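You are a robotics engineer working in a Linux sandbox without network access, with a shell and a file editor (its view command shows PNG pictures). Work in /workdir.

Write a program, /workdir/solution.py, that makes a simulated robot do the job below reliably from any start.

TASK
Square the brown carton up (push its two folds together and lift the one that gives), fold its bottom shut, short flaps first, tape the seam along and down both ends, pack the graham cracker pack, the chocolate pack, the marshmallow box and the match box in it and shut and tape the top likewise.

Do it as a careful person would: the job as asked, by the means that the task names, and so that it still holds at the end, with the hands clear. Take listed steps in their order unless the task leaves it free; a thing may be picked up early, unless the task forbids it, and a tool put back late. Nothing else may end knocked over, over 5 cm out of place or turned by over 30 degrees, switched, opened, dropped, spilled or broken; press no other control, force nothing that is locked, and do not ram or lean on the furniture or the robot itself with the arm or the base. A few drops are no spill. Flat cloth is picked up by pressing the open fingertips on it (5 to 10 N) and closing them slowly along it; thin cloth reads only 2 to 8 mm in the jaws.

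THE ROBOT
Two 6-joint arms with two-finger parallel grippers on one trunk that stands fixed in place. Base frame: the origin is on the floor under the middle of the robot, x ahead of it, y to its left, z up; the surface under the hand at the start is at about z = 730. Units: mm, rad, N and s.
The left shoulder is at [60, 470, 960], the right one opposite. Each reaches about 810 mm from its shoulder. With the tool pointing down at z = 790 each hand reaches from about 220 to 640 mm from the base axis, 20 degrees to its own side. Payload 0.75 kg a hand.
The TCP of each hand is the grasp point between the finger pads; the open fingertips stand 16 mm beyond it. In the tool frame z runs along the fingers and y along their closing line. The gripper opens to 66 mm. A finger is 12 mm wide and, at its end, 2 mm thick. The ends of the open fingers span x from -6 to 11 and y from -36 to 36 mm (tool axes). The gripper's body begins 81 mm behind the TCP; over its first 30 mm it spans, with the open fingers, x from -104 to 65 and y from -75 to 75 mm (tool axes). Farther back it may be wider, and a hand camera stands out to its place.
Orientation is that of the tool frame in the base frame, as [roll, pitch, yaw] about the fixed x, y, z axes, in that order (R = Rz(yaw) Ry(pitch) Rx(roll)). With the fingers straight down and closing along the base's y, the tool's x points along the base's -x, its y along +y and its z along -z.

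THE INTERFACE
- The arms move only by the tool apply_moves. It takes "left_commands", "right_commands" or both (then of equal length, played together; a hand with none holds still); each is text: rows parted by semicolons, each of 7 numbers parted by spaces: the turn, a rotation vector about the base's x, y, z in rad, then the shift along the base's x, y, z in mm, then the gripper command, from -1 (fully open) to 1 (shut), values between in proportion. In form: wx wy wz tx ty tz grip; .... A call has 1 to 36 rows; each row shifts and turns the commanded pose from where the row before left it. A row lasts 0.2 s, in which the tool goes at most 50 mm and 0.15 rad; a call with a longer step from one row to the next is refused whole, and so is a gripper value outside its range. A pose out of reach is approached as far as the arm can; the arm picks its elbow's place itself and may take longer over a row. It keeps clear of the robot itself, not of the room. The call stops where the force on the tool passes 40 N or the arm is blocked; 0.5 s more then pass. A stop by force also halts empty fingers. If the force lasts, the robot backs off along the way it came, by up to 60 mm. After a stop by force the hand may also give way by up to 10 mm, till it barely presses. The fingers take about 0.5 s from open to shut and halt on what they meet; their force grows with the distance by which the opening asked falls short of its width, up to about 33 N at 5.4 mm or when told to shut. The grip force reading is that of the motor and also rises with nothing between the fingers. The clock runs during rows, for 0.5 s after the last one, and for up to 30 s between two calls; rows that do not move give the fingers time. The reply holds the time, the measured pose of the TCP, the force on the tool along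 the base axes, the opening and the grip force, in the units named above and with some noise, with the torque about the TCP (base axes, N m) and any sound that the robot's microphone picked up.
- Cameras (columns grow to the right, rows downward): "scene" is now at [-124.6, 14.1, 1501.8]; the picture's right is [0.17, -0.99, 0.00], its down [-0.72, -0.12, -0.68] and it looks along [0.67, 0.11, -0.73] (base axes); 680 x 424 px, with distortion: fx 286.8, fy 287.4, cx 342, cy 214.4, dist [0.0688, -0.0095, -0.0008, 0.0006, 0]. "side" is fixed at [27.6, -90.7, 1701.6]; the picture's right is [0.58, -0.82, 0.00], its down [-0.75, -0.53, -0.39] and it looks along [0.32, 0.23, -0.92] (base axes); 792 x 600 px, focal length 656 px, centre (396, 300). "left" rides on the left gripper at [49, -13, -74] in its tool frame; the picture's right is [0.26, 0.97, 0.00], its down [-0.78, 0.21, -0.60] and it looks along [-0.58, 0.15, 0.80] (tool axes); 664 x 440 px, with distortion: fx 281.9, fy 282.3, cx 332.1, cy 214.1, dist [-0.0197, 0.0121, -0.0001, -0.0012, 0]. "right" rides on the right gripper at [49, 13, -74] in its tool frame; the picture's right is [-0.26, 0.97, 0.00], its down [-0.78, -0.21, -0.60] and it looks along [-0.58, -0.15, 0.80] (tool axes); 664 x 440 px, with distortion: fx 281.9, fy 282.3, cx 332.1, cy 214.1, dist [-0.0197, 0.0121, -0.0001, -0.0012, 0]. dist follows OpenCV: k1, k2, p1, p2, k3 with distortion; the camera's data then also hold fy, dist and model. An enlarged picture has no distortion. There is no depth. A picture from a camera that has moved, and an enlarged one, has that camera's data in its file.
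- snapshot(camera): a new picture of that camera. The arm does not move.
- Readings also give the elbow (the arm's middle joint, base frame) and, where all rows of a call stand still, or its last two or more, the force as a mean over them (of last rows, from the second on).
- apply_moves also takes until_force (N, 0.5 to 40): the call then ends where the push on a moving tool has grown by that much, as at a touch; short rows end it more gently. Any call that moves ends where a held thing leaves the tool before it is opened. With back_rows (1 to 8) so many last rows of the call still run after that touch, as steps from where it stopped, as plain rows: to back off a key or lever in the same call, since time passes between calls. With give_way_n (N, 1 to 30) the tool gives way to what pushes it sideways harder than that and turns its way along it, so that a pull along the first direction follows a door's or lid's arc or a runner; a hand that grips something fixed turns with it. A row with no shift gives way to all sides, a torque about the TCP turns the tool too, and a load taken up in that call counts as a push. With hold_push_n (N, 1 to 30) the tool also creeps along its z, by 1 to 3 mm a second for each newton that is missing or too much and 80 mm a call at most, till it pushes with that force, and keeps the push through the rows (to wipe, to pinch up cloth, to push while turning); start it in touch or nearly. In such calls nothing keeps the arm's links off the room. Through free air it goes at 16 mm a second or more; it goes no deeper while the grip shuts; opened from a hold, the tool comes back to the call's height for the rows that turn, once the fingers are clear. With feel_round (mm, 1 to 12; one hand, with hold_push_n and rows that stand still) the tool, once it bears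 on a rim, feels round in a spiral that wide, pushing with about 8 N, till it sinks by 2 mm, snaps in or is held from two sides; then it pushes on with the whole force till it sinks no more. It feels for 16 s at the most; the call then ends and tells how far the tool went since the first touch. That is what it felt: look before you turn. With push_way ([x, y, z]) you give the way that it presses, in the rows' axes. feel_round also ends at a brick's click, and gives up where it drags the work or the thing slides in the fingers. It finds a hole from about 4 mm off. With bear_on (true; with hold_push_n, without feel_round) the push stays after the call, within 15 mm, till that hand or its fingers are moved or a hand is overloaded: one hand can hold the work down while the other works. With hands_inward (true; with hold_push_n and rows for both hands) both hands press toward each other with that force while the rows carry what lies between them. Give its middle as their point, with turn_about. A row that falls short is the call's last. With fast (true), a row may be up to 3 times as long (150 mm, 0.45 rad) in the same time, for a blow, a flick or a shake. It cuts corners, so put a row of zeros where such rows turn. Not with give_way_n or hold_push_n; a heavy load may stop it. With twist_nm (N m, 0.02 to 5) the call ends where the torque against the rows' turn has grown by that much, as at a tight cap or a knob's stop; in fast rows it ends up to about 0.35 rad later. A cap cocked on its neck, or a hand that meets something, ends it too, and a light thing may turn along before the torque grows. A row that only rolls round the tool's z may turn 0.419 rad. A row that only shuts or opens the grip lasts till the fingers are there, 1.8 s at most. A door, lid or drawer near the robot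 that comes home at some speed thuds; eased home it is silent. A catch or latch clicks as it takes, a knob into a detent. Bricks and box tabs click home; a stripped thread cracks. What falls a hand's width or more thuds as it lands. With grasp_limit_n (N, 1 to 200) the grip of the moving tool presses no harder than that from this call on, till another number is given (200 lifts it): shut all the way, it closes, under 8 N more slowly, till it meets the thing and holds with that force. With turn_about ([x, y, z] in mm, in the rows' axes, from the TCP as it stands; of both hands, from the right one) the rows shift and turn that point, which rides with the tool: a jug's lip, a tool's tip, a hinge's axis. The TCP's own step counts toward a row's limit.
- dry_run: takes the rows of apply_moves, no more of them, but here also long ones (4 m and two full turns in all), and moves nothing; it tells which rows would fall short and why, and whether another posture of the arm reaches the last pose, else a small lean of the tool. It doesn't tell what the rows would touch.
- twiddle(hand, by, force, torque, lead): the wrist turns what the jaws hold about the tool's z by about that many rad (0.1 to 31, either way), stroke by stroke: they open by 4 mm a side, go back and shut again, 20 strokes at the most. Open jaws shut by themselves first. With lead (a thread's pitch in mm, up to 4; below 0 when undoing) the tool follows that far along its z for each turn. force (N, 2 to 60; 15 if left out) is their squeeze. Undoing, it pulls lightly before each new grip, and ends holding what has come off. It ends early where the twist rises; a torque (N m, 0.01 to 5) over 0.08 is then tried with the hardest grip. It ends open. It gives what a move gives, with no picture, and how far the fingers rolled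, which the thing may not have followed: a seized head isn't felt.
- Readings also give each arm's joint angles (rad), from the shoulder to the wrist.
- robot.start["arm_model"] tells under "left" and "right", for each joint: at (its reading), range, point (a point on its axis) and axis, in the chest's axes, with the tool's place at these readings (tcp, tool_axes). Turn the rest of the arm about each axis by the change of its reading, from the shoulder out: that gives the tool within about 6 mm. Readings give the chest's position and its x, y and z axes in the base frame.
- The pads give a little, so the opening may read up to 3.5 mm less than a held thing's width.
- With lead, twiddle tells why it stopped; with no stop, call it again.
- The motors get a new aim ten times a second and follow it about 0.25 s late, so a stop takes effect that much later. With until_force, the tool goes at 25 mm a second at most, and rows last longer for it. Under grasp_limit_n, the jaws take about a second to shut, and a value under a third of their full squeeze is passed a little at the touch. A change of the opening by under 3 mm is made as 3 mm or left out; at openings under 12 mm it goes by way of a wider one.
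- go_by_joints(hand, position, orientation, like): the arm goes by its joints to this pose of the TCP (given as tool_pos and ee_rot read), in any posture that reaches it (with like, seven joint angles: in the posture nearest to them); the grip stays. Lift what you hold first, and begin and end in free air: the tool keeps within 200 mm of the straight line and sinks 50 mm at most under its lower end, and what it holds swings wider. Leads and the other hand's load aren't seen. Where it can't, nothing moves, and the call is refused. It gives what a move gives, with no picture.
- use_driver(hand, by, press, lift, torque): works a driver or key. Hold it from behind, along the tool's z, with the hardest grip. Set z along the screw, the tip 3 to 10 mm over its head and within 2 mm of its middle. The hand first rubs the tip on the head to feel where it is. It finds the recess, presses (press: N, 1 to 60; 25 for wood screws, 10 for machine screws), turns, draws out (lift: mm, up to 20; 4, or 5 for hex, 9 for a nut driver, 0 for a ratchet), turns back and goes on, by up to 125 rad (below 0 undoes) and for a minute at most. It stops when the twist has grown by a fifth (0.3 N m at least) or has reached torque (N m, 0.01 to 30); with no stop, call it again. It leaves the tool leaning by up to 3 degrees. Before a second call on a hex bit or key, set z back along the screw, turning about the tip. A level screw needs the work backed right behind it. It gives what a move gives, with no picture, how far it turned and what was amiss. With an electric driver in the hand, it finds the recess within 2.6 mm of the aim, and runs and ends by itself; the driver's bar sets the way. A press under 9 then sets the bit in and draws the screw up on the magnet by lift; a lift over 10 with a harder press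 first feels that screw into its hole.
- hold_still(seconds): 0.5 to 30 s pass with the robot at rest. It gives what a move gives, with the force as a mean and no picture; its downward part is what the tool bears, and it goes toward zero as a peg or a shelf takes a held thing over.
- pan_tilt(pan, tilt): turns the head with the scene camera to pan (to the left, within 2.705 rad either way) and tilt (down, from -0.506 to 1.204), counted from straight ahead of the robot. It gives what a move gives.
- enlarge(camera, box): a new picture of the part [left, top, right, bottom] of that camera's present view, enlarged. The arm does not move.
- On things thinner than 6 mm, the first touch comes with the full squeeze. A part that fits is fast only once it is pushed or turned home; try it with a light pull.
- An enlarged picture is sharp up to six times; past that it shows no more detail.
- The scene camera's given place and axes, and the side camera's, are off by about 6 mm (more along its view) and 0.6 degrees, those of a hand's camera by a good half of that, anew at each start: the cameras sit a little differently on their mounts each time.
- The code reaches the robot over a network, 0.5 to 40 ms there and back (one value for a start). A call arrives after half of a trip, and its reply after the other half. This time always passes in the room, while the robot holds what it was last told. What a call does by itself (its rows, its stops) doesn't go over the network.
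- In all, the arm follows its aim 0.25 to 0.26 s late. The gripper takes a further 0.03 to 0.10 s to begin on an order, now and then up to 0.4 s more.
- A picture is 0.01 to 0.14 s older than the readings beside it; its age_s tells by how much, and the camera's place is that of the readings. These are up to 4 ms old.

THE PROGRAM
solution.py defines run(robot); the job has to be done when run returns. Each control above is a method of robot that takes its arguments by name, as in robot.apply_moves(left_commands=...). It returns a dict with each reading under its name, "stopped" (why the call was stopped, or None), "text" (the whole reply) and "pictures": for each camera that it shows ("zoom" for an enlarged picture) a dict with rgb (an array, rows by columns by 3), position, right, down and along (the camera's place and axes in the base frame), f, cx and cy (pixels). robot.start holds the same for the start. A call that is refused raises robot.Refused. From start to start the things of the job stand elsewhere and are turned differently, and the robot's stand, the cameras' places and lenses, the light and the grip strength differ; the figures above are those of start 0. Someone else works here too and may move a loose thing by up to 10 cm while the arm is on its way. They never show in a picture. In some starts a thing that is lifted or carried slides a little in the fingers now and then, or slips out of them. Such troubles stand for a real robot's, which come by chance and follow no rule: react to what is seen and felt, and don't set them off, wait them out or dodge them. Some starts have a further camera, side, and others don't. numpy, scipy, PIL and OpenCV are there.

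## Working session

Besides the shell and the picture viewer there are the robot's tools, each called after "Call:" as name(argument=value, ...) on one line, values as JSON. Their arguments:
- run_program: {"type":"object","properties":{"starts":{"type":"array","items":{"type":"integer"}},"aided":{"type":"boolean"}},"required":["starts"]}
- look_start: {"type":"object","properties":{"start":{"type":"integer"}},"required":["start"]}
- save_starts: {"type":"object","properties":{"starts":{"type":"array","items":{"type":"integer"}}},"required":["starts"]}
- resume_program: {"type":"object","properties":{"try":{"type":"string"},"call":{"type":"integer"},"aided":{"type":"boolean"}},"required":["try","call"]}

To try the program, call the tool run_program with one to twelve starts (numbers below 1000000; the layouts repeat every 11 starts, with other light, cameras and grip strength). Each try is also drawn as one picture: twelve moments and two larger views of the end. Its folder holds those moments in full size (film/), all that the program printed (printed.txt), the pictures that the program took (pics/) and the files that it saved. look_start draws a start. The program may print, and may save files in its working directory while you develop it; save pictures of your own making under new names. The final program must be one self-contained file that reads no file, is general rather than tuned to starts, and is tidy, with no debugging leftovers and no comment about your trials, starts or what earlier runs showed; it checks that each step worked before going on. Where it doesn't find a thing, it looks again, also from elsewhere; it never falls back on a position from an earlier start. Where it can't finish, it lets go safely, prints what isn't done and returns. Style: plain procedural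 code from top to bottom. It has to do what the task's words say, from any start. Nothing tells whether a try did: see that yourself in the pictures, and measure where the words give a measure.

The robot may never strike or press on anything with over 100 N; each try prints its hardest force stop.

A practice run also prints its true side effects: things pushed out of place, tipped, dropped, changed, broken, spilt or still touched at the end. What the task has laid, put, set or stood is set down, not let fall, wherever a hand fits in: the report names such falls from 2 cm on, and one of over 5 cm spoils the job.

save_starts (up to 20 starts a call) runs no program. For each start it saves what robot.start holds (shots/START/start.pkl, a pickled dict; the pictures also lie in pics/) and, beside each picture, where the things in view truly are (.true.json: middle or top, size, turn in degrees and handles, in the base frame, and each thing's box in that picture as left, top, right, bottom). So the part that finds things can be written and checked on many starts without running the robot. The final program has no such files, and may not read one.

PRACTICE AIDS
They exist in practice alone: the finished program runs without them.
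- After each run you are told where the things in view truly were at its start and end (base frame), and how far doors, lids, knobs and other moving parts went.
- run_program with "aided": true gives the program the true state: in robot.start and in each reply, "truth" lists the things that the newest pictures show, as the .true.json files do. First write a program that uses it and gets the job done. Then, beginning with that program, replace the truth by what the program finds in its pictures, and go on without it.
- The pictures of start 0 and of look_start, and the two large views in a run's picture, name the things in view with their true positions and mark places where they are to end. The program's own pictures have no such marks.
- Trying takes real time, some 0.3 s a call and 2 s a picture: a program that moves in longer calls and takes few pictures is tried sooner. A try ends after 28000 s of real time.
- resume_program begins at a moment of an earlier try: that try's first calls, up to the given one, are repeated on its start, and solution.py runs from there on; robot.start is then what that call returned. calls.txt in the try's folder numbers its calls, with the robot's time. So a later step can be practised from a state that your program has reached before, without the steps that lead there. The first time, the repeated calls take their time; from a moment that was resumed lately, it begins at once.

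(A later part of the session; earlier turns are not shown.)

Call:
run_program(starts=[34,44,45,46,47,48,49,50,51,52,53,54], aided=true)

```text
start 34: the program ran to its end; ended at 1475 s after 922 calls; force stops 0; side effects: none; picture: runs/103_start34/film.png
truly, at the start (base frame, mm): brown carton middle [377.0, 23.0, 732.0], turned -57.0 degrees; graham cracker pack middle [358.0, 307.0, 750.0], turned 100.0 degrees; brown carton inside top [339.0, -1.0, 813.0], turned -57.0 degrees; chocolate pack middle [549.0, 248.0, 743.0], turned -86.0 degrees; marshmallow box middle [448.0, 300.0, 751.0], turned -83.0 degrees; match box middle [658.0, 205.0, 743.0], turned 140.0 degrees; brown carton left bottom flap middle [284.0, 5.0, 738.0], turned to 0.0 degrees (shut 90.0, open 0.0); brown carton front bottom flap middle [300.0, -26.0, 732.0], turned to 0.0 degrees (shut 90.0, open 0.0); brown carton left wall middle [358.0, 53.0, 738.0], turned to 2.0 degrees (shut 90.0, open 0.0); brown carton back bottom flap middle [387.0, -161.0, 741.0], turned to 0.0 degrees (shut 90.0, open 0.0); brown carton back wall middle [463.0, -111.0, 741.0], turned to 178.0 degrees (shut 90.0, open 0.0); brown carton left top flap middle [431.0, 100.0, 738.0], turned to 0.0 degrees (shut 90.0, open 0.0); brown carton front top flap middle [453.0, 73.0, 732.0], turned to 0.0 degrees (shut 90.0, open 0.0); brown carton back top flap middle [540.0, -62.0, 741.0], turned to 0.0 degrees (shut 90.0, open 0.0)
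truly, at the end (base frame, mm): brown carton middle [410.0, -37.0, 782.0], turned -10.0 degrees; graham cracker pack middle [399.0, -121.0, 753.0], turned 80.0 degrees; chocolate pack middle [330.0, -102.0, 750.0], turned -101.0 degrees; marshmallow box middle [396.0, -121.0, 794.0], turned -99.0 degrees; match box middle [468.0, -127.0, 750.0], turned 80.0 degrees; red tape gun middle [407.0, -369.0, 759.0], turned 13.0 degrees; brown carton back wall middle [382.0, -198.0, 782.0], turned to 90.7 degrees (shut 90.0, open 0.0)
truly, parts that move: brown carton left bottom flap turns from 90 (shut) to 0 (open) degrees: 0 at the start, 0 to 143.3 on the way, 89.7 at the end; brown carton front bottom flap turns from 90 (shut) to 0 (open) degrees: 0 at the start, 0 to 90.3 on the way, 90 at the end; brown carton left wall turns from 90 (shut) to 0 (open) degrees: 2 at the start, 2 to 135 on the way, 89.3 at the end; brown carton back bottom flap turns from 90 (shut) to 0 (open) degrees: 0 at the start, -13.9 to 90.3 on the way, 90 at the end; brown carton back wall turns from 90 (shut) to 0 (open) degrees: 178 at the start, 45 to 178 on the way, 90.7 at the end; brown carton left top flap turns from 90 (shut) to 0 (open) degrees: 0 at the start, 0 to 142 on the way, 90 at the end; brown carton front top flap turns from 90 (shut) to 0 (open) degrees: 0 at the start, -90.7 to 90.3 on the way, 90.3 at the end; brown carton back top flap turns from 90 (shut) to 0 (open) degrees: 0 at the start, -90.7 to 90.3 on the way, 90.3 at the end

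start 44: the program ran to its end; ended at 1498 s after 941 calls; force stops 0; side effects: none; picture: runs/103_start44/film.png
truly, at the start (base frame, mm): brown carton middle [384.0, -29.0, 732.0], turned -94.0 degrees; graham cracker pack middle [295.0, 337.0, 750.0], turned -72.0 degrees; brown carton inside top [340.0, -26.0, 813.0], turned -94.0 degrees; chocolate pack middle [383.0, 172.0, 743.0], turned -79.0 degrees; marshmallow box middle [476.0, 308.0, 751.0], turned -150.0 degrees; match box middle [539.0, 140.0, 743.0], turned 140.0 degrees; brown carton left bottom flap middle [299.0, 12.0, 738.0], turned to 0.0 degrees (shut 90.0, open 0.0); brown carton front bottom flap middle [293.0, -23.0, 732.0], turned to 0.0 degrees (shut 90.0, open 0.0); brown carton left wall middle [386.0, 6.0, 738.0], turned to 2.0 degrees (shut 90.0, open 0.0); brown carton back bottom flap middle [282.0, -182.0, 741.0], turned to 0.0 degrees (shut 90.0, open 0.0); brown carton back wall middle [373.0, -188.0, 741.0], turned to 178.0 degrees (shut 90.0, open 0.0); brown carton left top flap middle [474.0, 0.0, 738.0], turned to 0.0 degrees (shut 90.0, open 0.0); brown carton front top flap middle [475.0, -35.0, 732.0], turned to 0.0 degrees (shut 90.0, open 0.0); brown carton back top flap middle [464.0, -195.0, 741.0], turned to 0.0 degrees (shut 90.0, open 0.0)
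truly, at the end (base frame, mm): brown carton middle [409.0, -37.0, 782.0], turned -11.0 degrees; graham cracker pack middle [395.0, -122.0, 753.0], turned -101.0 degrees; brown carton inside top [393.0, -117.0, 738.0], turned -11.0 degrees; chocolate pack middle [329.0, -105.0, 750.0], turned -100.0 degrees; marshmallow box middle [397.0, -115.0, 794.0], turned 79.0 degrees; match box middle [465.0, -131.0, 750.0], turned 77.0 degrees; red tape gun middle [475.0, -447.0, 759.0], turned 15.0 degrees; brown carton back wall middle [381.0, -198.0, 782.0], turned to 91.4 degrees (shut 90.0, open 0.0)
truly, parts that move: brown carton left bottom flap turns from 90 (shut) to 0 (open) degrees: 0 at the start, 0 to 143.4 on the way, 89.7 at the end; brown carton front bottom flap turns from 90 (shut) to 0 (open) degrees: 0 at the start, 0 to 90.3 on the way, 90 at the end; brown carton left wall turns from 90 (shut) to 0 (open) degrees: 2 at the start, 2 to 135 on the way, 88.6 at the end; brown carton back bottom flap turns from 90 (shut) to 0 (open) degrees: 0 at the start, -14 to 90.3 on the way, 90 at the end; brown carton back wall turns from 90 (shut) to 0 (open) degrees: 178 at the start, 45 to 178 on the way, 91.4 at the end; brown carton left top flap turns from 90 (shut) to 0 (open) degrees: 0 at the start, 0 to 142.9 on the way, 90 at the end; brown carton front top flap turns from 90 (shut) to 0 (open) degrees: 0 at the start, -89.9 to 90.3 on the way, 90.2 at the end; brown carton back top flap turns from 90 (shut) to 0 (open) degrees: 0 at the start, -91 to 90.3 on the way, 90.3 at the end
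Trying again, as the chocolate pack slipped from the fingers.

start 45: the program ran to its end; ended at 1675 s after 993 calls; force stops 0; side effects: none; picture: runs/103_start45/film.png
truly, at the start (base frame, mm): brown carton middle [377.0, 23.0, 732.0], turned -57.0 degrees; graham cracker pack middle [358.0, 307.0, 750.0], turned 100.0 degrees; brown carton inside top [339.0, -1.0, 813.0], turned -57.0 degrees; chocolate pack middle [549.0, 248.0, 743.0], turned -86.0 degrees; marshmallow box middle [448.0, 300.0, 751.0], turned -83.0 degrees; match box middle [658.0, 205.0, 743.0], turned 140.0 degrees; brown carton front bottom flap middle [300.0, -26.0, 732.0], turned to 0.0 degrees (shut 90.0, open 0.0); brown carton left bottom flap middle [284.0, 5.0, 738.0], turned to 0.0 degrees (shut 90.0, open 0.0); brown carton back bottom flap middle [387.0, -161.0, 741.0], turned to 0.0 degrees (shut 90.0, open 0.0); brown carton left wall middle [358.0, 53.0, 738.0], turned to 2.0 degrees (shut 90.0, open 0.0); brown carton back wall middle [463.0, -111.0, 741.0], turned to 178.0 degrees (shut 90.0, open 0.0); brown carton left top flap middle [431.0, 100.0, 738.0], turned to 0.0 degrees (shut 90.0, open 0.0); brown carton front top flap middle [453.0, 73.0, 732.0], turned to 0.0 degrees (shut 90.0, open 0.0); brown carton back top flap middle [540.0, -62.0, 741.0], turned to 0.0 degrees (shut 90.0, open 0.0); red tape gun middle [410.0, -370.0, 759.0], turned 13.0 degrees
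truly, at the end (base frame, mm): brown carton middle [414.0, -42.0, 782.0], turned -11.0 degrees; graham cracker pack middle [397.0, -127.0, 753.0], turned 80.0 degrees; brown carton inside top [398.0, -122.0, 738.0], turned -11.0 degrees; chocolate pack middle [327.0, -106.0, 750.0], turned -102.0 degrees; marshmallow box middle [396.0, -126.0, 794.0], turned -100.0 degrees; match box middle [467.0, -136.0, 750.0], turned 79.0 degrees; red tape gun middle [409.0, -367.0, 759.0], turned 14.0 degrees; brown carton back wall middle [382.0, -203.0, 782.0], turned to 89.9 degrees (shut 90.0, open 0.0); brown carton back top flap middle [390.0, -163.0, 833.0], turned to 90.3 degrees (shut 90.0, open 0.0)
truly, parts that move: brown carton front bottom flap turns from 90 (shut) to 0 (open) degrees: 0 at the start, 0 to 90.3 on the way, 90 at the end; brown carton left bottom flap turns from 90 (shut) to 0 (open) degrees: 0 at the start, 0 to 143.1 on the way, 89.7 at the end; brown carton back bottom flap turns from 90 (shut) to 0 (open) degrees: 0 at the start, -14.6 to 90.3 on the way, 90 at the end; brown carton left wall turns from 90 (shut) to 0 (open) degrees: 2 at the start, 2 to 135 on the way, 90.1 at the end; brown carton back wall turns from 90 (shut) to 0 (open) degrees: 178 at the start, 45 to 178 on the way, 89.9 at the end; brown carton left top flap turns from 90 (shut) to 0 (open) degrees: 0 at the start, 0 to 142.9 on the way, 90 at the end; brown carton front top flap turns from 90 (shut) to 0 (open) degrees: 0 at the start, -92.1 to 90.3 on the way, 90.3 at the end; brown carton back top flap turns from 90 (shut) to 0 (open) degrees: 0 at the start, -93.2 to 90.3 on the way, 90.3 at the end

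start 46: the program ran to its end; ended at 1676 s after 1091 calls; force stops 0; side effects: none; picture: runs/103_start46/film.png
truly, at the start (base frame, mm): brown carton middle [439.0, -80.0, 732.0], turned -119.0 degrees; graham cracker pack middle [489.0, 311.0, 750.0], turned 13.0 degrees; brown carton inside top [400.0, -59.0, 813.0], turned -119.0 degrees; chocolate pack middle [403.0, 165.0, 743.0], turned -96.0 degrees; marshmallow box middle [642.0, 262.0, 751.0], turned 76.0 degrees; match box middle [525.0, 90.0, 743.0], turned -6.0 degrees; brown carton front bottom flap middle [359.0, -36.0, 732.0], turned to 0.0 degrees (shut 90.0, open 0.0); brown carton back bottom flap middle [283.0, -177.0, 741.0], turned to 0.0 degrees (shut 90.0, open 0.0); brown carton left bottom flap middle [379.0, -7.0, 738.0], turned to 0.0 degrees (shut 90.0, open 0.0); brown carton back wall middle [363.0, -221.0, 741.0], turned to 178.0 degrees (shut 90.0, open 0.0); brown carton left wall middle [456.0, -49.0, 738.0], turned to 2.0 degrees (shut 90.0, open 0.0); brown carton right bottom flap middle [269.0, -210.0, 735.0], turned to -0.0 degrees (shut 90.0, open 0.0); brown carton front top flap middle [519.0, -124.0, 732.0], turned to 0.0 degrees (shut 90.0, open 0.0); brown carton back top flap middle [443.0, -264.0, 741.0], turned to 0.0 degrees (shut 90.0, open 0.0); brown carton left top flap middle [533.0, -91.0, 738.0], turned to 0.0 degrees (shut 90.0, open 0.0); red tape gun middle [464.0, -404.0, 759.0], turned 14.0 degrees
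truly, at the end (base frame, mm): brown carton middle [412.0, -30.0, 782.0], turned -12.0 degrees; graham cracker pack middle [398.0, -107.0, 753.0], turned -102.0 degrees; brown carton inside top [396.0, -110.0, 738.0], turned -12.0 degrees; chocolate pack middle [330.0, -105.0, 750.0], turned -103.0 degrees; marshmallow box middle [398.0, -107.0, 794.0], turned -101.0 degrees; match box middle [465.0, -121.0, 750.0], turned -105.0 degrees; red tape gun middle [465.0, -404.0, 759.0], turned 16.0 degrees
truly, parts that move: brown carton front bottom flap turns from 90 (shut) to 0 (open) degrees: 0 at the start, 0 to 90.3 on the way, 90 at the end; brown carton back bottom flap turns from 90 (shut) to 0 (open) degrees: 0 at the start, -15.5 to 90.3 on the way, 90 at the end; brown carton left bottom flap turns from 90 (shut) to 0 (open) degrees: 0 at the start, 0 to 143.5 on the way, 89.7 at the end; brown carton back wall turns from 90 (shut) to 0 (open) degrees: 178 at the start, 45 to 178 on the way, 91 at the end; brown carton left wall turns from 90 (shut) to 0 (open) degrees: 2 at the start, 2 to 135 on the way, 89 at the end; brown carton right bottom flap turns from 90 (shut) to 0 (open) degrees: -0 at the start, -0 to 143.6 on the way, 89.7 at the end; brown carton front top flap turns from 90 (shut) to 0 (open) degrees: 0 at the start, -89.4 to 90.3 on the way, 90.3 at the end; brown carton back top flap turns from 90 (shut) to 0 (open) degrees: 0 at the start, -92.1 to 90.3 on the way, 90.3 at the end
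Trying again, as the marshmallow box slipped from the fingers.
Trying again, as the fingers missed their grip.
Trying again, as the graham cracker pack slipped from the fingers.

start 47: the program ran to its end; ended at 1643 s after 1025 calls; force stops 0; side effects: none; picture: runs/103_start47/film.png
truly, at the start (base frame, mm): brown carton middle [389.0, -9.0, 732.0], turned -66.0 degrees; graham cracker pack middle [323.0, 296.0, 750.0], turned -99.0 degrees; brown carton inside top [348.0, -27.0, 813.0], turned -66.0 degrees; chocolate pack middle [413.0, 215.0, 743.0], turned -90.0 degrees; marshmallow box middle [534.0, 270.0, 751.0], turned -111.0 degrees; match box middle [585.0, 124.0, 743.0], turned 83.0 degrees; brown carton front bottom flap middle [305.0, -46.0, 732.0], turned to 0.0 degrees (shut 90.0, open 0.0); brown carton left bottom flap middle [295.0, -12.0, 738.0], turned to 0.0 degrees (shut 90.0, open 0.0); brown carton left wall middle [374.0, 23.0, 738.0], turned to 2.0 degrees (shut 90.0, open 0.0); brown carton back bottom flap middle [371.0, -192.0, 741.0], turned to 0.0 degrees (shut 90.0, open 0.0); brown carton back wall middle [454.0, -155.0, 741.0], turned to 178.0 degrees (shut 90.0, open 0.0); brown carton left top flap middle [454.0, 59.0, 738.0], turned to 0.0 degrees (shut 90.0, open 0.0); brown carton front top flap middle [472.0, 29.0, 732.0], turned to 0.0 degrees (shut 90.0, open 0.0); brown carton back top flap middle [538.0, -117.0, 741.0], turned to 0.0 degrees (shut 90.0, open 0.0); red tape gun middle [582.0, -378.0, 759.0], turned 32.0 degrees
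truly, at the end (base frame, mm): brown carton middle [430.0, -45.0, 782.0], turned -11.0 degrees; graham cracker pack middle [414.0, -129.0, 753.0], turned -100.0 degrees; chocolate pack middle [346.0, -119.0, 750.0], turned -100.0 degrees; marshmallow box middle [414.0, -130.0, 794.0], turned -99.0 degrees; match box middle [483.0, -143.0, 750.0], turned 81.0 degrees; brown carton back wall middle [400.0, -206.0, 782.0], turned to 90.2 degrees (shut 90.0, open 0.0); brown carton back top flap middle [407.0, -166.0, 833.0], turned to 90.3 degrees (shut 90.0, open 0.0)
truly, parts that move: brown carton front bottom flap turns from 90 (shut) to 0 (open) degrees: 0 at the start, 0 to 90.3 on the way, 90 at the end; brown carton left bottom flap turns from 90 (shut) to 0 (open) degrees: 0 at the start, 0 to 144.4 on the way, 89.7 at the end; brown carton left wall turns from 90 (shut) to 0 (open) degrees: 2 at the start, 2 to 135 on the way, 89.8 at the end; brown carton back bottom flap turns from 90 (shut) to 0 (open) degrees: 0 at the start, -14.3 to 90.3 on the way, 90 at the end; brown carton back wall turns from 90 (shut) to 0 (open) degrees: 178 at the start, 45 to 178 on the way, 90.2 at the end; brown carton left top flap turns from 90 (shut) to 0 (open) degrees: 0 at the start, 0 to 142.7 on the way, 90 at the end; brown carton front top flap turns from 90 (shut) to 0 (open) degrees: 0 at the start, -91.6 to 90.3 on the way, 90.3 at the end; brown carton back top flap turns from 90 (shut) to 0 (open) degrees: 0 at the start, -89 to 90.3 on the way, 90.3 at the end
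Taping again, as a part of the seam is bare.

start 48: the program ran to its end; ended at 1444 s after 918 calls; force stops 0; side effects: none; picture: runs/103_start48/film.png
truly, at the start (base frame, mm): brown carton middle [400.0, -4.0, 732.0], turned -88.0 degrees; graham cracker pack middle [306.0, 280.0, 750.0], turned -117.0 degrees; brown carton inside top [355.0, -5.0, 813.0], turned -88.0 degrees; chocolate pack middle [407.0, 206.0, 743.0], turned -97.0 degrees; marshmallow box middle [530.0, 290.0, 751.0], turned 20.0 degrees; match box middle [576.0, 170.0, 743.0], turned 37.0 degrees; brown carton back bottom flap middle [315.0, -167.0, 741.0], turned to 0.0 degrees (shut 90.0, open 0.0); brown carton front bottom flap middle [309.0, -7.0, 732.0], turned to 0.0 degrees (shut 90.0, open 0.0); brown carton back wall middle [406.0, -163.0, 741.0], turned to 178.0 degrees (shut 90.0, open 0.0); brown carton left bottom flap middle [311.0, 28.0, 738.0], turned to 0.0 degrees (shut 90.0, open 0.0); brown carton left wall middle [399.0, 31.0, 738.0], turned to 2.0 degrees (shut 90.0, open 0.0); brown carton back top flap middle [498.0, -160.0, 741.0], turned to 0.0 degrees (shut 90.0, open 0.0); brown carton front top flap middle [491.0, 0.0, 732.0], turned to 0.0 degrees (shut 90.0, open 0.0); brown carton left top flap middle [486.0, 35.0, 738.0], turned to 0.0 degrees (shut 90.0, open 0.0)
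truly, at the end (base frame, mm): brown carton middle [406.0, -41.0, 782.0], turned -10.0 degrees; graham cracker pack middle [394.0, -125.0, 753.0], turned -101.0 degrees; chocolate pack middle [328.0, -116.0, 750.0], turned -102.0 degrees; marshmallow box middle [398.0, -114.0, 794.0], turned -101.0 degrees; match box middle [465.0, -130.0, 750.0], turned -100.0 degrees; red tape gun middle [534.0, -437.0, 759.0], turned -1.0 degrees; brown carton back wall middle [379.0, -202.0, 782.0], turned to 90.7 degrees (shut 90.0, open 0.0); brown carton back top flap middle [386.0, -162.0, 833.0], turned to 90.3 degrees (shut 90.0, open 0.0)
truly, parts that move: brown carton back bottom flap turns from 90 (shut) to 0 (open) degrees: 0 at the start, -15 to 90.3 on the way, 90 at the end; brown carton front bottom flap turns from 90 (shut) to 0 (open) degrees: 0 at the start, -0.4 to 90.3 on the way, 90 at the end; brown carton back wall turns from 90 (shut) to 0 (open) degrees: 178 at the start, 45 to 178 on the way, 90.7 at the end; brown carton left bottom flap turns from 90 (shut) to 0 (open) degrees: 0 at the start, 0 to 144.1 on the way, 89.7 at the end; brown carton left wall turns from 90 (shut) to 0 (open) degrees: 2 at the start, 2 to 135 on the way, 89.3 at the end; brown carton back top flap turns from 90 (shut) to 0 (open) degrees: 0 at the start, -90.3 to 90.3 on the way, 90.3 at the end; brown carton front top flap turns from 90 (shut) to 0 (open) degrees: 0 at the start, -91.8 to 90.3 on the way, 90.3 at the end; brown carton left top flap turns from 90 (shut) to 0 (open) degrees: 0 at the start, 0 to 142.8 on the way, 90 at the end

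start 49: the program ran to its end; ended at 2401 s after 1406 calls; force stops 1, the hardest at 40 N; side effects: none; picture: runs/103_start49/film.png
truly, at the start (base frame, mm): brown carton middle [420.0, 32.0, 732.0], turned -80.0 degrees; graham cracker pack middle [233.0, 279.0, 750.0], turned -79.0 degrees; brown carton inside top [376.0, 24.0, 813.0], turned -80.0 degrees; chocolate pack middle [334.0, 307.0, 743.0], turned -88.0 degrees; marshmallow box middle [490.0, 386.0, 751.0], turned -136.0 degrees; match box middle [454.0, 224.0, 743.0], turned 7.0 degrees; brown carton front bottom flap middle [330.0, 15.0, 732.0], turned to 0.0 degrees (shut 90.0, open 0.0); brown carton left bottom flap middle [328.0, 51.0, 738.0], turned to 0.0 degrees (shut 90.0, open 0.0); brown carton back bottom flap middle [359.0, -142.0, 741.0], turned to 0.0 degrees (shut 90.0, open 0.0); brown carton left wall middle [414.0, 66.0, 738.0], turned to 2.0 degrees (shut 90.0, open 0.0); brown carton back wall middle [449.0, -125.0, 741.0], turned to 178.0 degrees (shut 90.0, open 0.0); brown carton left top flap middle [500.0, 82.0, 738.0], turned to 0.0 degrees (shut 90.0, open 0.0); brown carton front top flap middle [510.0, 49.0, 732.0], turned to 0.0 degrees (shut 90.0, open 0.0); brown carton back top flap middle [539.0, -109.0, 741.0], turned to 0.0 degrees (shut 90.0, open 0.0)
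truly, at the end (base frame, mm): brown carton middle [428.0, -42.0, 782.0], turned -10.0 degrees; graham cracker pack middle [417.0, -120.0, 753.0], turned -100.0 degrees; chocolate pack middle [351.0, -107.0, 750.0], turned -97.0 degrees; marshmallow box middle [415.0, -129.0, 794.0], turned -99.0 degrees; match box middle [486.0, -129.0, 750.0], turned -101.0 degrees; red tape gun middle [437.0, -366.0, 759.0], turned 33.0 degrees; brown carton back wall middle [402.0, -204.0, 782.0], turned to 90.7 degrees (shut 90.0, open 0.0); brown carton back top flap middle [409.0, -164.0, 833.0], turned to 90.3 degrees (shut 90.0, open 0.0)
truly, parts that move: brown carton front bottom flap turns from 90 (shut) to 0 (open) degrees: 0 at the start, -0.8 to 90.3 on the way, 90 at the end; brown carton left bottom flap turns from 90 (shut) to 0 (open) degrees: 0 at the start, 0 to 144.3 on the way, 89.7 at the end; brown carton back bottom flap turns from 90 (shut) to 0 (open) degrees: 0 at the start, -14.1 to 90.3 on the way, 90 at the end; brown carton left wall turns from 90 (shut) to 0 (open) degrees: 2 at the start, 2 to 135 on the way, 89.3 at the end; brown carton back wall turns from 90 (shut) to 0 (open) degrees: 178 at the start, 45 to 178 on the way, 90.7 at the end; brown carton left top flap turns from 90 (shut) to 0 (open) degrees: 0 at the start, 0 to 143.2 on the way, 90 at the end; brown carton front top flap turns from 90 (shut) to 0 (open) degrees: 0 at the start, -89.7 to 90.3 on the way, 90.3 at the end; brown carton back top flap turns from 90 (shut) to 0 (open) degrees: 0 at the start, -91.3 to 90.3 on the way, 90.3 at the end
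Taping again, as a part of the seam is bare.
Taping again, as a part of the seam is bare.
Taping again, as a part of the seam is bare.
Taping again, as a part of the seam is bare.
Taping again, as a part of the seam is bare.

start 50: the program ran to its end; ended at 1405 s after 862 calls; force stops 0; side effects: none; picture: runs/103_start50/film.png
truly, at the start (base frame, mm): brown carton middle [388.0, 40.0, 732.0], turned -88.0 degrees; graham cracker pack middle [253.0, 255.0, 750.0], turned -87.0 degrees; brown carton inside top [344.0, 39.0, 813.0], turned -88.0 degrees; chocolate pack middle [344.0, 247.0, 743.0], turned -94.0 degrees; marshmallow box middle [470.0, 338.0, 751.0], turned -94.0 degrees; match box middle [576.0, 254.0, 743.0], turned 98.0 degrees; brown carton back wall middle [393.0, -120.0, 741.0], turned to 178.0 degrees (shut 90.0, open 0.0); brown carton back bottom flap middle [302.0, -122.0, 741.0], turned to 0.0 degrees (shut 90.0, open 0.0); brown carton front bottom flap middle [297.0, 38.0, 732.0], turned to 0.0 degrees (shut 90.0, open 0.0); brown carton left wall middle [387.0, 75.0, 738.0], turned to 2.0 degrees (shut 90.0, open 0.0); brown carton left bottom flap middle [300.0, 73.0, 738.0], turned to 0.0 degrees (shut 90.0, open 0.0); brown carton back top flap middle [484.0, -117.0, 741.0], turned to 0.0 degrees (shut 90.0, open 0.0); brown carton front top flap middle [480.0, 43.0, 732.0], turned to 0.0 degrees (shut 90.0, open 0.0); brown carton left top flap middle [475.0, 78.0, 738.0], turned to 0.0 degrees (shut 90.0, open 0.0); red tape gun middle [417.0, -351.0, 759.0], turned 33.0 degrees; leaflet middle [698.0, -171.0, 863.0], turned -89.0 degrees
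truly, at the end (base frame, mm): brown carton middle [422.0, -48.0, 782.0], turned -12.0 degrees; graham cracker pack middle [409.0, -131.0, 753.0], turned -101.0 degrees; brown carton inside top [405.0, -128.0, 738.0], turned -12.0 degrees; chocolate pack middle [345.0, -106.0, 750.0], turned -101.0 degrees; marshmallow box middle [410.0, -130.0, 794.0], turned -102.0 degrees; match box middle [476.0, -143.0, 750.0], turned 79.0 degrees; red tape gun middle [418.0, -350.0, 759.0], turned 31.0 degrees; brown carton back wall middle [391.0, -209.0, 782.0], turned to 91.2 degrees (shut 90.0, open 0.0); brown carton back top flap middle [400.0, -169.0, 833.0], turned to 90.3 degrees (shut 90.0, open 0.0)
truly, parts that move: brown carton back wall turns from 90 (shut) to 0 (open) degrees: 178 at the start, 45 to 178 on the way, 91.2 at the end; brown carton back bottom flap turns from 90 (shut) to 0 (open) degrees: 0 at the start, -13.6 to 90.3 on the way, 90 at the end; brown carton front bottom flap turns from 90 (shut) to 0 (open) degrees: 0 at the start, 0 to 90.3 on the way, 90 at the end; brown carton left wall turns from 90 (shut) to 0 (open) degrees: 2 at the start, 2 to 135 on the way, 88.8 at the end; brown carton left bottom flap turns from 90 (shut) to 0 (open) degrees: 0 at the start, 0 to 143.8 on the way, 89.7 at the end; brown carton back top flap turns from 90 (shut) to 0 (open) degrees: 0 at the start, -90.6 to 90.3 on the way, 90.3 at the end; brown carton front top flap turns from 90 (shut) to 0 (open) degrees: 0 at the start, -91 to 90.3 on the way, 90.3 at the end; brown carton left top flap turns from 90 (shut) to 0 (open) degrees: 0 at the start, 0 to 142.9 on the way, 90 at the end
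Trying again, as the fingers missed their grip.

start 51: the program ran to its end; ended at 1439 s after 907 calls; force stops 0; side effects: none; picture: runs/103_start51/film.png
truly, at the start (base frame, mm): brown carton middle [434.0, 16.0, 732.0], turned -99.0 degrees; graham cracker pack middle [288.0, 284.0, 750.0], turned -83.0 degrees; brown carton inside top [390.0, 23.0, 813.0], turned -99.0 degrees; chocolate pack middle [395.0, 224.0, 743.0], turned -94.0 degrees; marshmallow box middle [477.0, 292.0, 751.0], turned 84.0 degrees; match box middle [597.0, 215.0, 743.0], turned 84.0 degrees; brown carton front bottom flap middle [343.0, 31.0, 732.0], turned to 0.0 degrees (shut 90.0, open 0.0); brown carton left bottom flap middle [353.0, 65.0, 738.0], turned to 0.0 degrees (shut 90.0, open 0.0); brown carton left wall middle [439.0, 51.0, 738.0], turned to 2.0 degrees (shut 90.0, open 0.0); brown carton back bottom flap middle [318.0, -127.0, 741.0], turned to 0.0 degrees (shut 90.0, open 0.0); brown carton back wall middle [408.0, -142.0, 741.0], turned to 178.0 degrees (shut 90.0, open 0.0); brown carton right bottom flap middle [316.0, -162.0, 735.0], turned to -0.0 degrees (shut 90.0, open 0.0); brown carton left top flap middle [525.0, 37.0, 738.0], turned to 0.0 degrees (shut 90.0, open 0.0); brown carton front top flap middle [524.0, 2.0, 732.0], turned to 0.0 degrees (shut 90.0, open 0.0); brown carton back top flap middle [498.0, -156.0, 741.0], turned to 0.0 degrees (shut 90.0, open 0.0); leaflet middle [767.0, 36.0, 863.0], turned -97.0 degrees
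truly, at the end (base frame, mm): brown carton middle [408.0, -36.0, 782.0], turned -10.0 degrees; graham cracker pack middle [391.0, -123.0, 753.0], turned -101.0 degrees; brown carton inside top [393.0, -117.0, 738.0], turned -10.0 degrees; chocolate pack middle [321.0, -110.0, 750.0], turned -101.0 degrees; marshmallow box middle [391.0, -123.0, 794.0], turned 79.0 degrees; match box middle [460.0, -136.0, 750.0], turned 78.0 degrees; red tape gun middle [494.0, -417.0, 759.0], turned 5.0 degrees; brown carton back wall middle [378.0, -197.0, 782.0], turned to 89.9 degrees (shut 90.0, open 0.0)
truly, parts that move: brown carton front bottom flap turns from 90 (shut) to 0 (open) degrees: 0 at the start, 0 to 90.3 on the way, 90 at the end; brown carton left bottom flap turns from 90 (shut) to 0 (open) degrees: 0 at the start, 0 to 143.8 on the way, 89.7 at the end; brown carton left wall turns from 90 (shut) to 0 (open) degrees: 2 at the start, 2 to 135 on the way, 90.1 at the end; brown carton back bottom flap turns from 90 (shut) to 0 (open) degrees: 0 at the start, -14.4 to 90.3 on the way, 90 at the end; brown carton back wall turns from 90 (shut) to 0 (open) degrees: 178 at the start, 45 to 178 on the way, 89.9 at the end; brown carton right bottom flap turns from 90 (shut) to 0 (open) degrees: -0 at the start, -0 to 142.8 on the way, 89.7 at the end; brown carton left top flap turns from 90 (shut) to 0 (open) degrees: 0 at the start, 0 to 143.3 on the way, 90 at the end; brown carton front top flap turns from 90 (shut) to 0 (open) degrees: 0 at the start, -90.2 to 90.3 on the way, 90.2 at the end
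Trying again, as the marshmallow box slipped from the fingers.

start 52: the program ran to its end; ended at 1710 s after 1017 calls; force stops 0; side effects: none; picture: runs/103_start52/film.png
truly, at the start (base frame, mm): graham cracker pack middle [284.0, 259.0, 750.0], turned -86.0 degrees; brown carton inside top [329.0, 2.0, 813.0], turned -68.0 degrees; chocolate pack middle [372.0, 323.0, 743.0], turned -87.0 degrees; marshmallow box middle [504.0, 303.0, 751.0], turned -97.0 degrees; match box middle [601.0, 321.0, 743.0], turned -47.0 degrees; brown carton left wall middle [357.0, 51.0, 738.0], turned to 2.0 degrees (shut 90.0, open 0.0); brown carton front bottom flap middle [286.0, -16.0, 732.0], turned to 0.0 degrees (shut 90.0, open 0.0); brown carton left bottom flap middle [276.0, 18.0, 738.0], turned to 0.0 degrees (shut 90.0, open 0.0); brown carton back wall middle [431.0, -129.0, 741.0], turned to 178.0 degrees (shut 90.0, open 0.0); brown carton back bottom flap middle [347.0, -164.0, 741.0], turned to 0.0 degrees (shut 90.0, open 0.0); brown carton left top flap middle [438.0, 85.0, 738.0], turned to 0.0 degrees (shut 90.0, open 0.0); brown carton front top flap middle [455.0, 54.0, 732.0], turned to 0.0 degrees (shut 90.0, open 0.0); brown carton back top flap middle [516.0, -94.0, 741.0], turned to 0.0 degrees (shut 90.0, open 0.0); red tape gun middle [414.0, -388.0, 759.0], turned -8.0 degrees
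truly, at the end (base frame, mm): graham cracker pack middle [406.0, -140.0, 753.0], turned -99.0 degrees; chocolate pack middle [340.0, -118.0, 750.0], turned -98.0 degrees; marshmallow box middle [408.0, -138.0, 794.0], turned -99.0 degrees; match box middle [480.0, -138.0, 750.0], turned -99.0 degrees; red tape gun middle [417.0, -386.0, 759.0], turned -8.0 degrees; brown carton back wall middle [395.0, -215.0, 782.0], turned to 91.1 degrees (shut 90.0, open 0.0); brown carton back top flap middle [401.0, -175.0, 833.0], turned to 90.3 degrees (shut 90.0, open 0.0)
truly, parts that move: brown carton left wall turns from 90 (shut) to 0 (open) degrees: 2 at the start, 2 to 135 on the way, 88.9 at the end; brown carton front bottom flap turns from 90 (shut) to 0 (open) degrees: 0 at the start, 0 to 90.3 on the way, 90 at the end; brown carton left bottom flap turns from 90 (shut) to 0 (open) degrees: 0 at the start, 0 to 144.1 on the way, 89.7 at the end; brown carton back wall turns from 90 (shut) to 0 (open) degrees: 178 at the start, 45 to 178 on the way, 91.1 at the end; brown carton back bottom flap turns from 90 (shut) to 0 (open) degrees: 0 at the start, -13.8 to 90.3 on the way, 90 at the end; brown carton left top flap turns from 90 (shut) to 0 (open) degrees: 0 at the start, 0 to 142.9 on the way, 90 at the end; brown carton front top flap turns from 90 (shut) to 0 (open) degrees: 0 at the start, -91.5 to 90.3 on the way, 90.3 at the end; brown carton back top flap turns from 90 (shut) to 0 (open) degrees: 0 at the start, -89.4 to 90.3 on the way, 90.3 at the end
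Trying again, as the carton does not stay square.
Taping again, as a part of the seam is bare.

start 53: the program ran to its end; ended at 1540 s after 977 calls; force stops 1, the hardest at 40 N; side effects: none; picture: runs/103_start53/film.png
truly, at the start (base frame, mm): brown carton middle [338.0, 14.0, 732.0], turned -93.0 degrees; graham cracker pack middle [296.0, 313.0, 750.0], turned 79.0 degrees; brown carton inside top [294.0, 17.0, 813.0], turned -93.0 degrees; chocolate pack middle [377.0, 244.0, 743.0], turned -89.0 degrees; marshmallow box middle [545.0, 270.0, 751.0], turned -63.0 degrees; match box middle [540.0, 73.0, 743.0], turned 76.0 degrees; brown carton left bottom flap middle [253.0, 54.0, 738.0], turned to 0.0 degrees (shut 90.0, open 0.0); brown carton left wall middle [340.0, 49.0, 738.0], turned to 2.0 degrees (shut 90.0, open 0.0); brown carton front bottom flap middle [247.0, 19.0, 732.0], turned to 0.0 degrees (shut 90.0, open 0.0); brown carton back wall middle [329.0, -146.0, 741.0], turned to 178.0 degrees (shut 90.0, open 0.0); brown carton back bottom flap middle [238.0, -140.0, 741.0], turned to 0.0 degrees (shut 90.0, open 0.0); brown carton left top flap middle [428.0, 44.0, 738.0], turned to 0.0 degrees (shut 90.0, open 0.0); brown carton front top flap middle [430.0, 9.0, 732.0], turned to 0.0 degrees (shut 90.0, open 0.0); brown carton back top flap middle [420.0, -151.0, 741.0], turned to 0.0 degrees (shut 90.0, open 0.0)
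truly, at the end (base frame, mm): brown carton middle [414.0, -37.0, 782.0], turned -11.0 degrees; graham cracker pack middle [400.0, -126.0, 753.0], turned 80.0 degrees; brown carton inside top [398.0, -117.0, 738.0], turned -11.0 degrees; chocolate pack middle [332.0, -108.0, 750.0], turned -101.0 degrees; marshmallow box middle [401.0, -113.0, 794.0], turned -101.0 degrees; match box middle [466.0, -139.0, 750.0], turned 81.0 degrees; red tape gun middle [510.0, -469.0, 759.0], turned 7.0 degrees; brown carton back wall middle [383.0, -198.0, 782.0], turned to 90.2 degrees (shut 90.0, open 0.0)
truly, parts that move: brown carton left bottom flap turns from 90 (shut) to 0 (open) degrees: 0 at the start, 0 to 144.3 on the way, 89.7 at the end; brown carton left wall turns from 90 (shut) to 0 (open) degrees: 2 at the start, 2 to 135 on the way, 89.8 at the end; brown carton front bottom flap turns from 90 (shut) to 0 (open) degrees: 0 at the start, 0 to 90.3 on the way, 90 at the end; brown carton back wall turns from 90 (shut) to 0 (open) degrees: 178 at the start, 45 to 178 on the way, 90.2 at the end; brown carton back bottom flap turns from 90 (shut) to 0 (open) degrees: 0 at the start, -14.8 to 90.3 on the way, 90 at the end; brown carton left top flap turns from 90 (shut) to 0 (open) degrees: 0 at the start, 0 to 143.3 on the way, 90 at the end; brown carton front top flap turns from 90 (shut) to 0 (open) degrees: 0 at the start, -94.5 to 90.3 on the way, 90.3 at the end; brown carton back top flap turns from 90 (shut) to 0 (open) degrees: 0 at the start, -88.5 to 90.3 on the way, 90.3 at the end
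Trying again, as a thing is not where it was.
Trying again, as the marshmallow box did not get to its place.

start 54: the program ran to its end; ended at 1409 s after 862 calls; force stops 0; side effects: none; picture: runs/103_start54/film.png
truly, at the start (base frame, mm): brown carton middle [460.0, 10.0, 732.0], turned -90.0 degrees; graham cracker pack middle [320.0, 268.0, 750.0], turned 77.0 degrees; brown carton inside top [415.0, 10.0, 813.0], turned -90.0 degrees; chocolate pack middle [426.0, 298.0, 743.0], turned 97.0 degrees; marshmallow box middle [516.0, 245.0, 751.0], turned -89.0 degrees; match box middle [670.0, 260.0, 743.0], turned 36.0 degrees; brown carton left bottom flap middle [373.0, 45.0, 738.0], turned to 0.0 degrees (shut 90.0, open 0.0); brown carton front bottom flap middle [369.0, 10.0, 732.0], turned to 0.0 degrees (shut 90.0, open 0.0); brown carton left wall middle [460.0, 45.0, 738.0], turned to 2.0 degrees (shut 90.0, open 0.0); brown carton back bottom flap middle [369.0, -150.0, 741.0], turned to 0.0 degrees (shut 90.0, open 0.0); brown carton back wall middle [460.0, -150.0, 741.0], turned to 178.0 degrees (shut 90.0, open 0.0); brown carton right bottom flap middle [373.0, -185.0, 735.0], turned to -0.0 degrees (shut 90.0, open 0.0); brown carton left top flap middle [547.0, 45.0, 738.0], turned to 0.0 degrees (shut 90.0, open 0.0); brown carton front top flap middle [551.0, 10.0, 732.0], turned to 0.0 degrees (shut 90.0, open 0.0); brown carton back top flap middle [551.0, -150.0, 741.0], turned to 0.0 degrees (shut 90.0, open 0.0)
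truly, at the end (base frame, mm): brown carton middle [412.0, -45.0, 782.0], turned -11.0 degrees; graham cracker pack middle [401.0, -134.0, 753.0], turned 79.0 degrees; brown carton inside top [397.0, -125.0, 738.0], turned -11.0 degrees; chocolate pack middle [334.0, -111.0, 750.0], turned 78.0 degrees; marshmallow box middle [400.0, -136.0, 794.0], turned -100.0 degrees; match box middle [470.0, -133.0, 750.0], turned -103.0 degrees; red tape gun middle [474.0, -414.0, 759.0], turned 11.0 degrees; brown carton back wall middle [381.0, -206.0, 782.0], turned to 90.0 degrees (shut 90.0, open 0.0); brown carton back top flap middle [389.0, -166.0, 833.0], turned to 90.3 degrees (shut 90.0, open 0.0)
truly, parts that move: brown carton left bottom flap turns from 90 (shut) to 0 (open) degrees: 0 at the start, 0 to 144 on the way, 89.7 at the end; brown carton front bottom flap turns from 90 (shut) to 0 (open) degrees: 0 at the start, 0 to 90.3 on the way, 90 at the end; brown carton left wall turns from 90 (shut) to 0 (open) degrees: 2 at the start, 2 to 135 on the way, 90 at the end; brown carton back bottom flap turns from 90 (shut) to 0 (open) degrees: 0 at the start, -15.3 to 90.3 on the way, 90 at the end; brown carton back wall turns from 90 (shut) to 0 (open) degrees: 178 at the start, 45 to 178 on the way, 90 at the end; brown carton right bottom flap turns from 90 (shut) to 0 (open) degrees: -0 at the start, -0 to 143 on the way, 89.7 at the end; brown carton left top flap turns from 90 (shut) to 0 (open) degrees: 0 at the start, 0 to 142.6 on the way, 90 at the end; brown carton front top flap turns from 90 (shut) to 0 (open) degrees: 0 at the start, -91.3 to 90.3 on the way, 90.3 at the end
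```

```bash
cd /workdir; cat dev/tapestat.py | head -30; python3 dev/tapestat.py 103 101_start19 101_start27
```

```text
import re,sys,glob,numpy as np
for pre in sys.argv[1:]:
  for d in sorted(glob.glob(f'/workdir/runs/{pre}*')):
    L=open(d+'/log.txt').read().replace('\n  7','  7').split('\n'); row=None; box=None
    for l in L:
        m=re.search(r'box scene \[([^\]]*)\].*true \[([^\]]*)\]',l)
        if m:
            e=np.array(m[1].split(),float); t=np.array(m[2].split(),float); a=np.radians(e[2]); box=(-np.sin(a)*(e[0]-t[0])+np.cos(a)*(e[1]-t[1]),np.cos(a)*(e[0]-t[0])+np.sin(a)*(e[1]-t[1]),e)
        if l.startswith('   gun') and 'tape' in step: row=[d[-11:].replace('start',''),'up' if '(' in step else 'dn']
        if l.startswith('=='): step=l.split()[1]
        if row is None: continue
        n=l.count('rip')
        m=re.match(r'\s+(up|top|down|press) ?(-?\d*) read (\S+) (\S+) (\S+) p\S+ true (None|(\S+) (\S+) (\S+) p(\S+)) tq (\S+) gap (\S+)',l)
        if m and m[6]!='None': row.append('%s y%+.0f z%s/%s q%s R%d%s|'%(m[1][0],float(m[8])+box[0],m[5],m[9],m[11],n,'S'*('snap' in l)))
        elif m: row.append('%s%s%s'%(m[1][0],m[2],'r'*n))
        if l.startswith('   swung'): row.append('s'+l.split()[1])
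        if 'TROUBLE' in l or l.startswith('=='): print(*row,'BARE' if 'bare' in l else l[:60] if 'TROU' in l else ''); row=None
103_34 dn s1.0 p2r u y-3 z-10/-4 q-0.69 R1| s0.0 d-4r t y-4 z5/11 q-0.20 R3| t y-6 z4/12 q-0.57 R8| p4r d y-5 z-39/-50 q0.80 R2| 
103_34 up s0.5 p3 u y-5 z-5/1 q-0.66 R2| s-0.8 d-4r t y-2 z6/12 q-0.02 R3| t y-3 z5/11 q-0.43 R8| p6r d y+2 z-39/-50 q1.11 R1| 
103_44 dn s3.2 p2r u y+3 z-9/-5 q-0.73 R1| s2.0 d-1r t y+3 z8/12 q-0.12 R3| t y+5 z3/11 q-0.67 R8| p5r d y+2 z-36/-48 q0.76 R1| 
103_44 up s3.2 p3r u y+4 z-10/-6 q-0.76 R1| s2.2 d-1r t y+7 z9/12 q-0.13 R3| t y+8 z7/11 q-0.16 R8| p7r d y+9 z-37/-51 q1.05 R1| 
103_45 dn s0.2 p5 u y+2 z-9/-10 q-1.06 R2| s-2.5 d2r t y-4 z12/11 q-0.04 R3| t y-6 z11/11 q-0.55 R8| p4r d y-6 z-40/-60 q0.88 R1| 
103_45 up s0.2 p4r u y-0 z-8/-12 q-0.93 R2S| s-2.0 d5r t y-1 z15/11 q-0.04 R3| t y-2 z14/11 q-0.34 R8| p5r d y-3 z-41/-60 q1.00 R1| 
103_46 dn s0.8 p2 u y-3 z-7/-8 q-0.77 R2| s-1.2 d8r t y-1 z19/11 q-0.19 R3| t y-1 z15/11 q-0.73 R8| p2r d y-1 z-45/-68 q0.85 R1| 
103_46 up s1.0 p3r u y+0 z-10/-11 q-0.91 R2S| s-1.2 d2r t y-3 z13/11 q-0.08 R3| t y+0 z13/11 q-0.31 R8| p4r d y-1 z-40/-56 q0.92 R2S| 
103_47 dn s-1.8 p3r u y-5 z-6/-6 q-0.71 R1| s-4.5 d2r t y-2 z12/12 q-0.13 R3| t y-5 z11/11 q-0.55 R8| p7r d y+2 z-33/-53 q1.06 R2| 
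103_47 up s-1.8 p4r u y-1 z-14/-16 q-0.78 R1S| s-4.8 d2r t y-3 z13/12 q-0.15 R3| t y-2 z12/11 q-0.54 R8| p9 d y+11 z-32/-52 q1.24 R0| BARE
103_47 up s-1.0 p4r u y-7 z-12/-12 q-0.81 R2S| s-2.8 d0r t y-2 z12/12 q-0.12 R3| t y-1 z10/12 q-0.58 R8| p7r d y+7 z-33/-55 q1.29 R2S| 
103_48 dn s-1.8 p3 u y-5 z-10/-11 q-0.83 R2| s-2.8 d2r t y+0 z13/11 q-0.20 R3| t y+1 z9/12 q-0.82 R8| p4r d y+8 z-39/-58 q0.90 R1| 
103_48 up s-1.5 p3r u y-7 z-8/-11 q-0.91 R2S| s-2.2 d5r t y+2 z15/11 q-0.06 R3| t y+2 z11/6 q0.25 R8| p5r d y+7 z-40/-59 q0.88 R2S| 
103_49 dn s-3.0 p7r u y-18 z-8/-4 q-0.88 R0| s-5.2 d-1r t y-5 z11/12 q-0.13 R3| t y+3 z7/11 q-0.41 R8| p6r d y+12 z-37/-61 q1.01 R1| BARE
103_49 dn s-3.8 p7 u y-21 z-9/-7 q-1.02 R0| s-6.8 d0r t y-6 z13/12 q-0.25 R3| t y+1 z7/11 q-0.53 R7| p5 d y+15 z-38/-64 q1.02 R0| BARE
103_49 dn s-3.5 p7r u y-11 z-11/-6 q-0.92 R1| s-7.0 d-1r t y+3 z11/12 q-0.20 R3| t y+8 z6/11 q-0.38 R8| p9 d y+16 z-27/-55 q1.09 R2| 
103_49 up s-9.2 p6r u y-7 z-9/-9 q-1.11 R2S| s-11.2 d8r t y+5 z18/11 q-0.11 R3| t y+9 z14/11 q-0.49 R8| p5 d y+20 z-43/-67 q1.08 R0| BARE
103_49 up s-5.0 p7r u y-14 z-7/-8 q-0.98 R1S| s-9.5 d3r t y-5 z16/13 q-0.10 R3| t y-2 z10/11 q-0.38 R7| p6 d y+9 z-37/-59 q1.13 R0| BARE
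103_49 up s-3.8 p7r u y-8 z-11/-10 q-0.93 R2S| s-11.2 d2 t y+15 z16/11 q-0.14 R0| t y+14 z10/11 q-0.53 R1| p8 d y+25 z-32/-56 q1.32 R0| BARE
103_49 up s-4.5 p7r u y-23 z-9/-12 q-0.95 R0| s-10.2 d5 t y-10 z17/12 q-0.16 R4S| t y-5 z12/11 q-0.49 R7| p5r d y+8 z-37/-62 q1.12 R2S| 
103_50 dn s0.5 p2r u y-5 z-6/-4 q-0.82 R2| s-0.8 d-1r t y-2 z10/11 q-0.20 R3| t y+4 z7/11 q-0.72 R8| p5r d y+3 z-39/-55 q0.80 R1| 
103_50 up s0.5 p2 u y+0 z-8/-5 q-0.85 R2| s-1.0 d-1r t y-0 z9/11 q-0.13 R3| t y+3 z9/11 q-0.47 R8| p8r d y+10 z-33/-49 q1.10 R1| 
103_51 dn s-0.5 p3r u y-0 z-10/-10 q-0.88 R2| s-3.0 d2 t y-3 z12/11 q-0.06 R4| t y-3 z9/12 q-0.65 R8| p4r d y+2 z-41/-60 q0.83 R1| 
103_51 up s0.5 p3r u y-0 z-9/-10 q-0.77 R2| s-2.0 d2r t y-0 z12/11 q-0.06 R3| t y-4 z5/4 q0.34 R8| p5r d y+0 z-39/-55 q0.95 R2S| 
103_52 dn s-1.2 p2r u y-7 z-11/-7 q-0.86 R1| s-2.2 d-1 t y-1 z8/11 q-0.16 R4| t y+1 z5/11 q-0.61 R8| p6r d y+5 z-38/-51 q0.94 R1| 
103_52 up s-0.2 p3r u y-3 z-7/-3 q-0.85 R2| s-2.0 d-1r t y+2 z8/11 q-0.05 R3| t y+3 z7/11 q-0.52 R8| p6r d y+10 z-40/-51 q1.07 R0| BARE
103_52 up s-0.2 p3r u y-4 z-5/-1 q-0.76 R2| s-2.2 d-6r t y-1 z7/12 q-0.16 R3| t y+1 z6/12 q-0.55 R8| p6r d y+10 z-39/-52 q1.32 R1| 
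103_53 dn s1.5 p3r u y-2 z-9/-7 q-0.93 R2| s0.0 d-1r t y+0 z10/11 q-0.20 R3| t y-0 z7/11 q-0.80 R8| p2r d y+3 z-46/-59 q0.82 R1| 
103_53 up s-1.0 p2r u y-4 z-9/-9 q-0.82 R2S| s-1.8 d-1r t y-1 z11/12 q-0.12 R3| t y+0 z11/11 q-0.32 R8| p3r d y+2 z-44/-57 q0.91 R3S| 
103_54 dn s1.8 p4 u y-1 z-9/-9 q-0.96 R2| s-0.8 d2 t y+0 z11/11 q-0.09 R4| t y+3 z9/11 q-0.64 R8| p3r d y+4 z-43/-56 q0.96 R1| 
103_54 up s0.8 p3r u y-2 z-8/-8 q-0.85 R2| s-1.2 d2r t y-1 z11/12 q-0.13 R3| t y+2 z11/11 q-0.47 R8| p4r d y+7 z-43/-54 q1.07 R2S| 
101_19 dn s0.8 p2r u y-4 z-3/-0 q-0.66 R2| s-0.5 d-1 t y+1 z8/12 q-0.12 R4| t y+5 z6/12 q-0.53 R8| p6r d y+5 z-37/-46 q0.88 R1| 
101_19 up s0.0 p2r u y-1 z-3/-0 q-0.74 R2| s-0.5 d-1 t y+1 z9/12 q-0.02 R3| t y-1 z2/5 q0.31 R8| p9 d y+10 z-3/9 q-1.04 R0| BARE
101_19 up s0.2 p2r u y-3 z-9/-7 q-0.92 R1| s-0.8 d-3r t y+2 z10/11 q-0.20 R3| t y+5 z8/11 q-0.58 R8| p6r d y+7 z-37/-49 q1.17 R2| 
101_27 dn s0.0 p3 u y-1 z-11/-17 q-0.64 R0| s-3.2 d8r t y-4 z19/12 q-0.24 R3| t y-9 z16/12 q-0.49 R8| p3r d y+4 z-46/-71 q1.05 R1| BARE
101_27 dn s-3.5 p4 u y-6 z-9/-10 q-0.72 R1| s-6.5 d-0r t y-4 z14/12 q-0.22 R3| t y-2 z9/11 q-0.65 R8| p4r d y+7 z-39/-64 q1.07 R1| 
101_27 up s-3.5 p5r u y-7 z-11/-11 q-0.68 R1S| s-6.8 d5r t y-8 z16/13 q-0.14 R3| t y-10 z16/12 q-0.54 R8| p4r d y+4 z-43/-64 q1.06 R2S| 
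```

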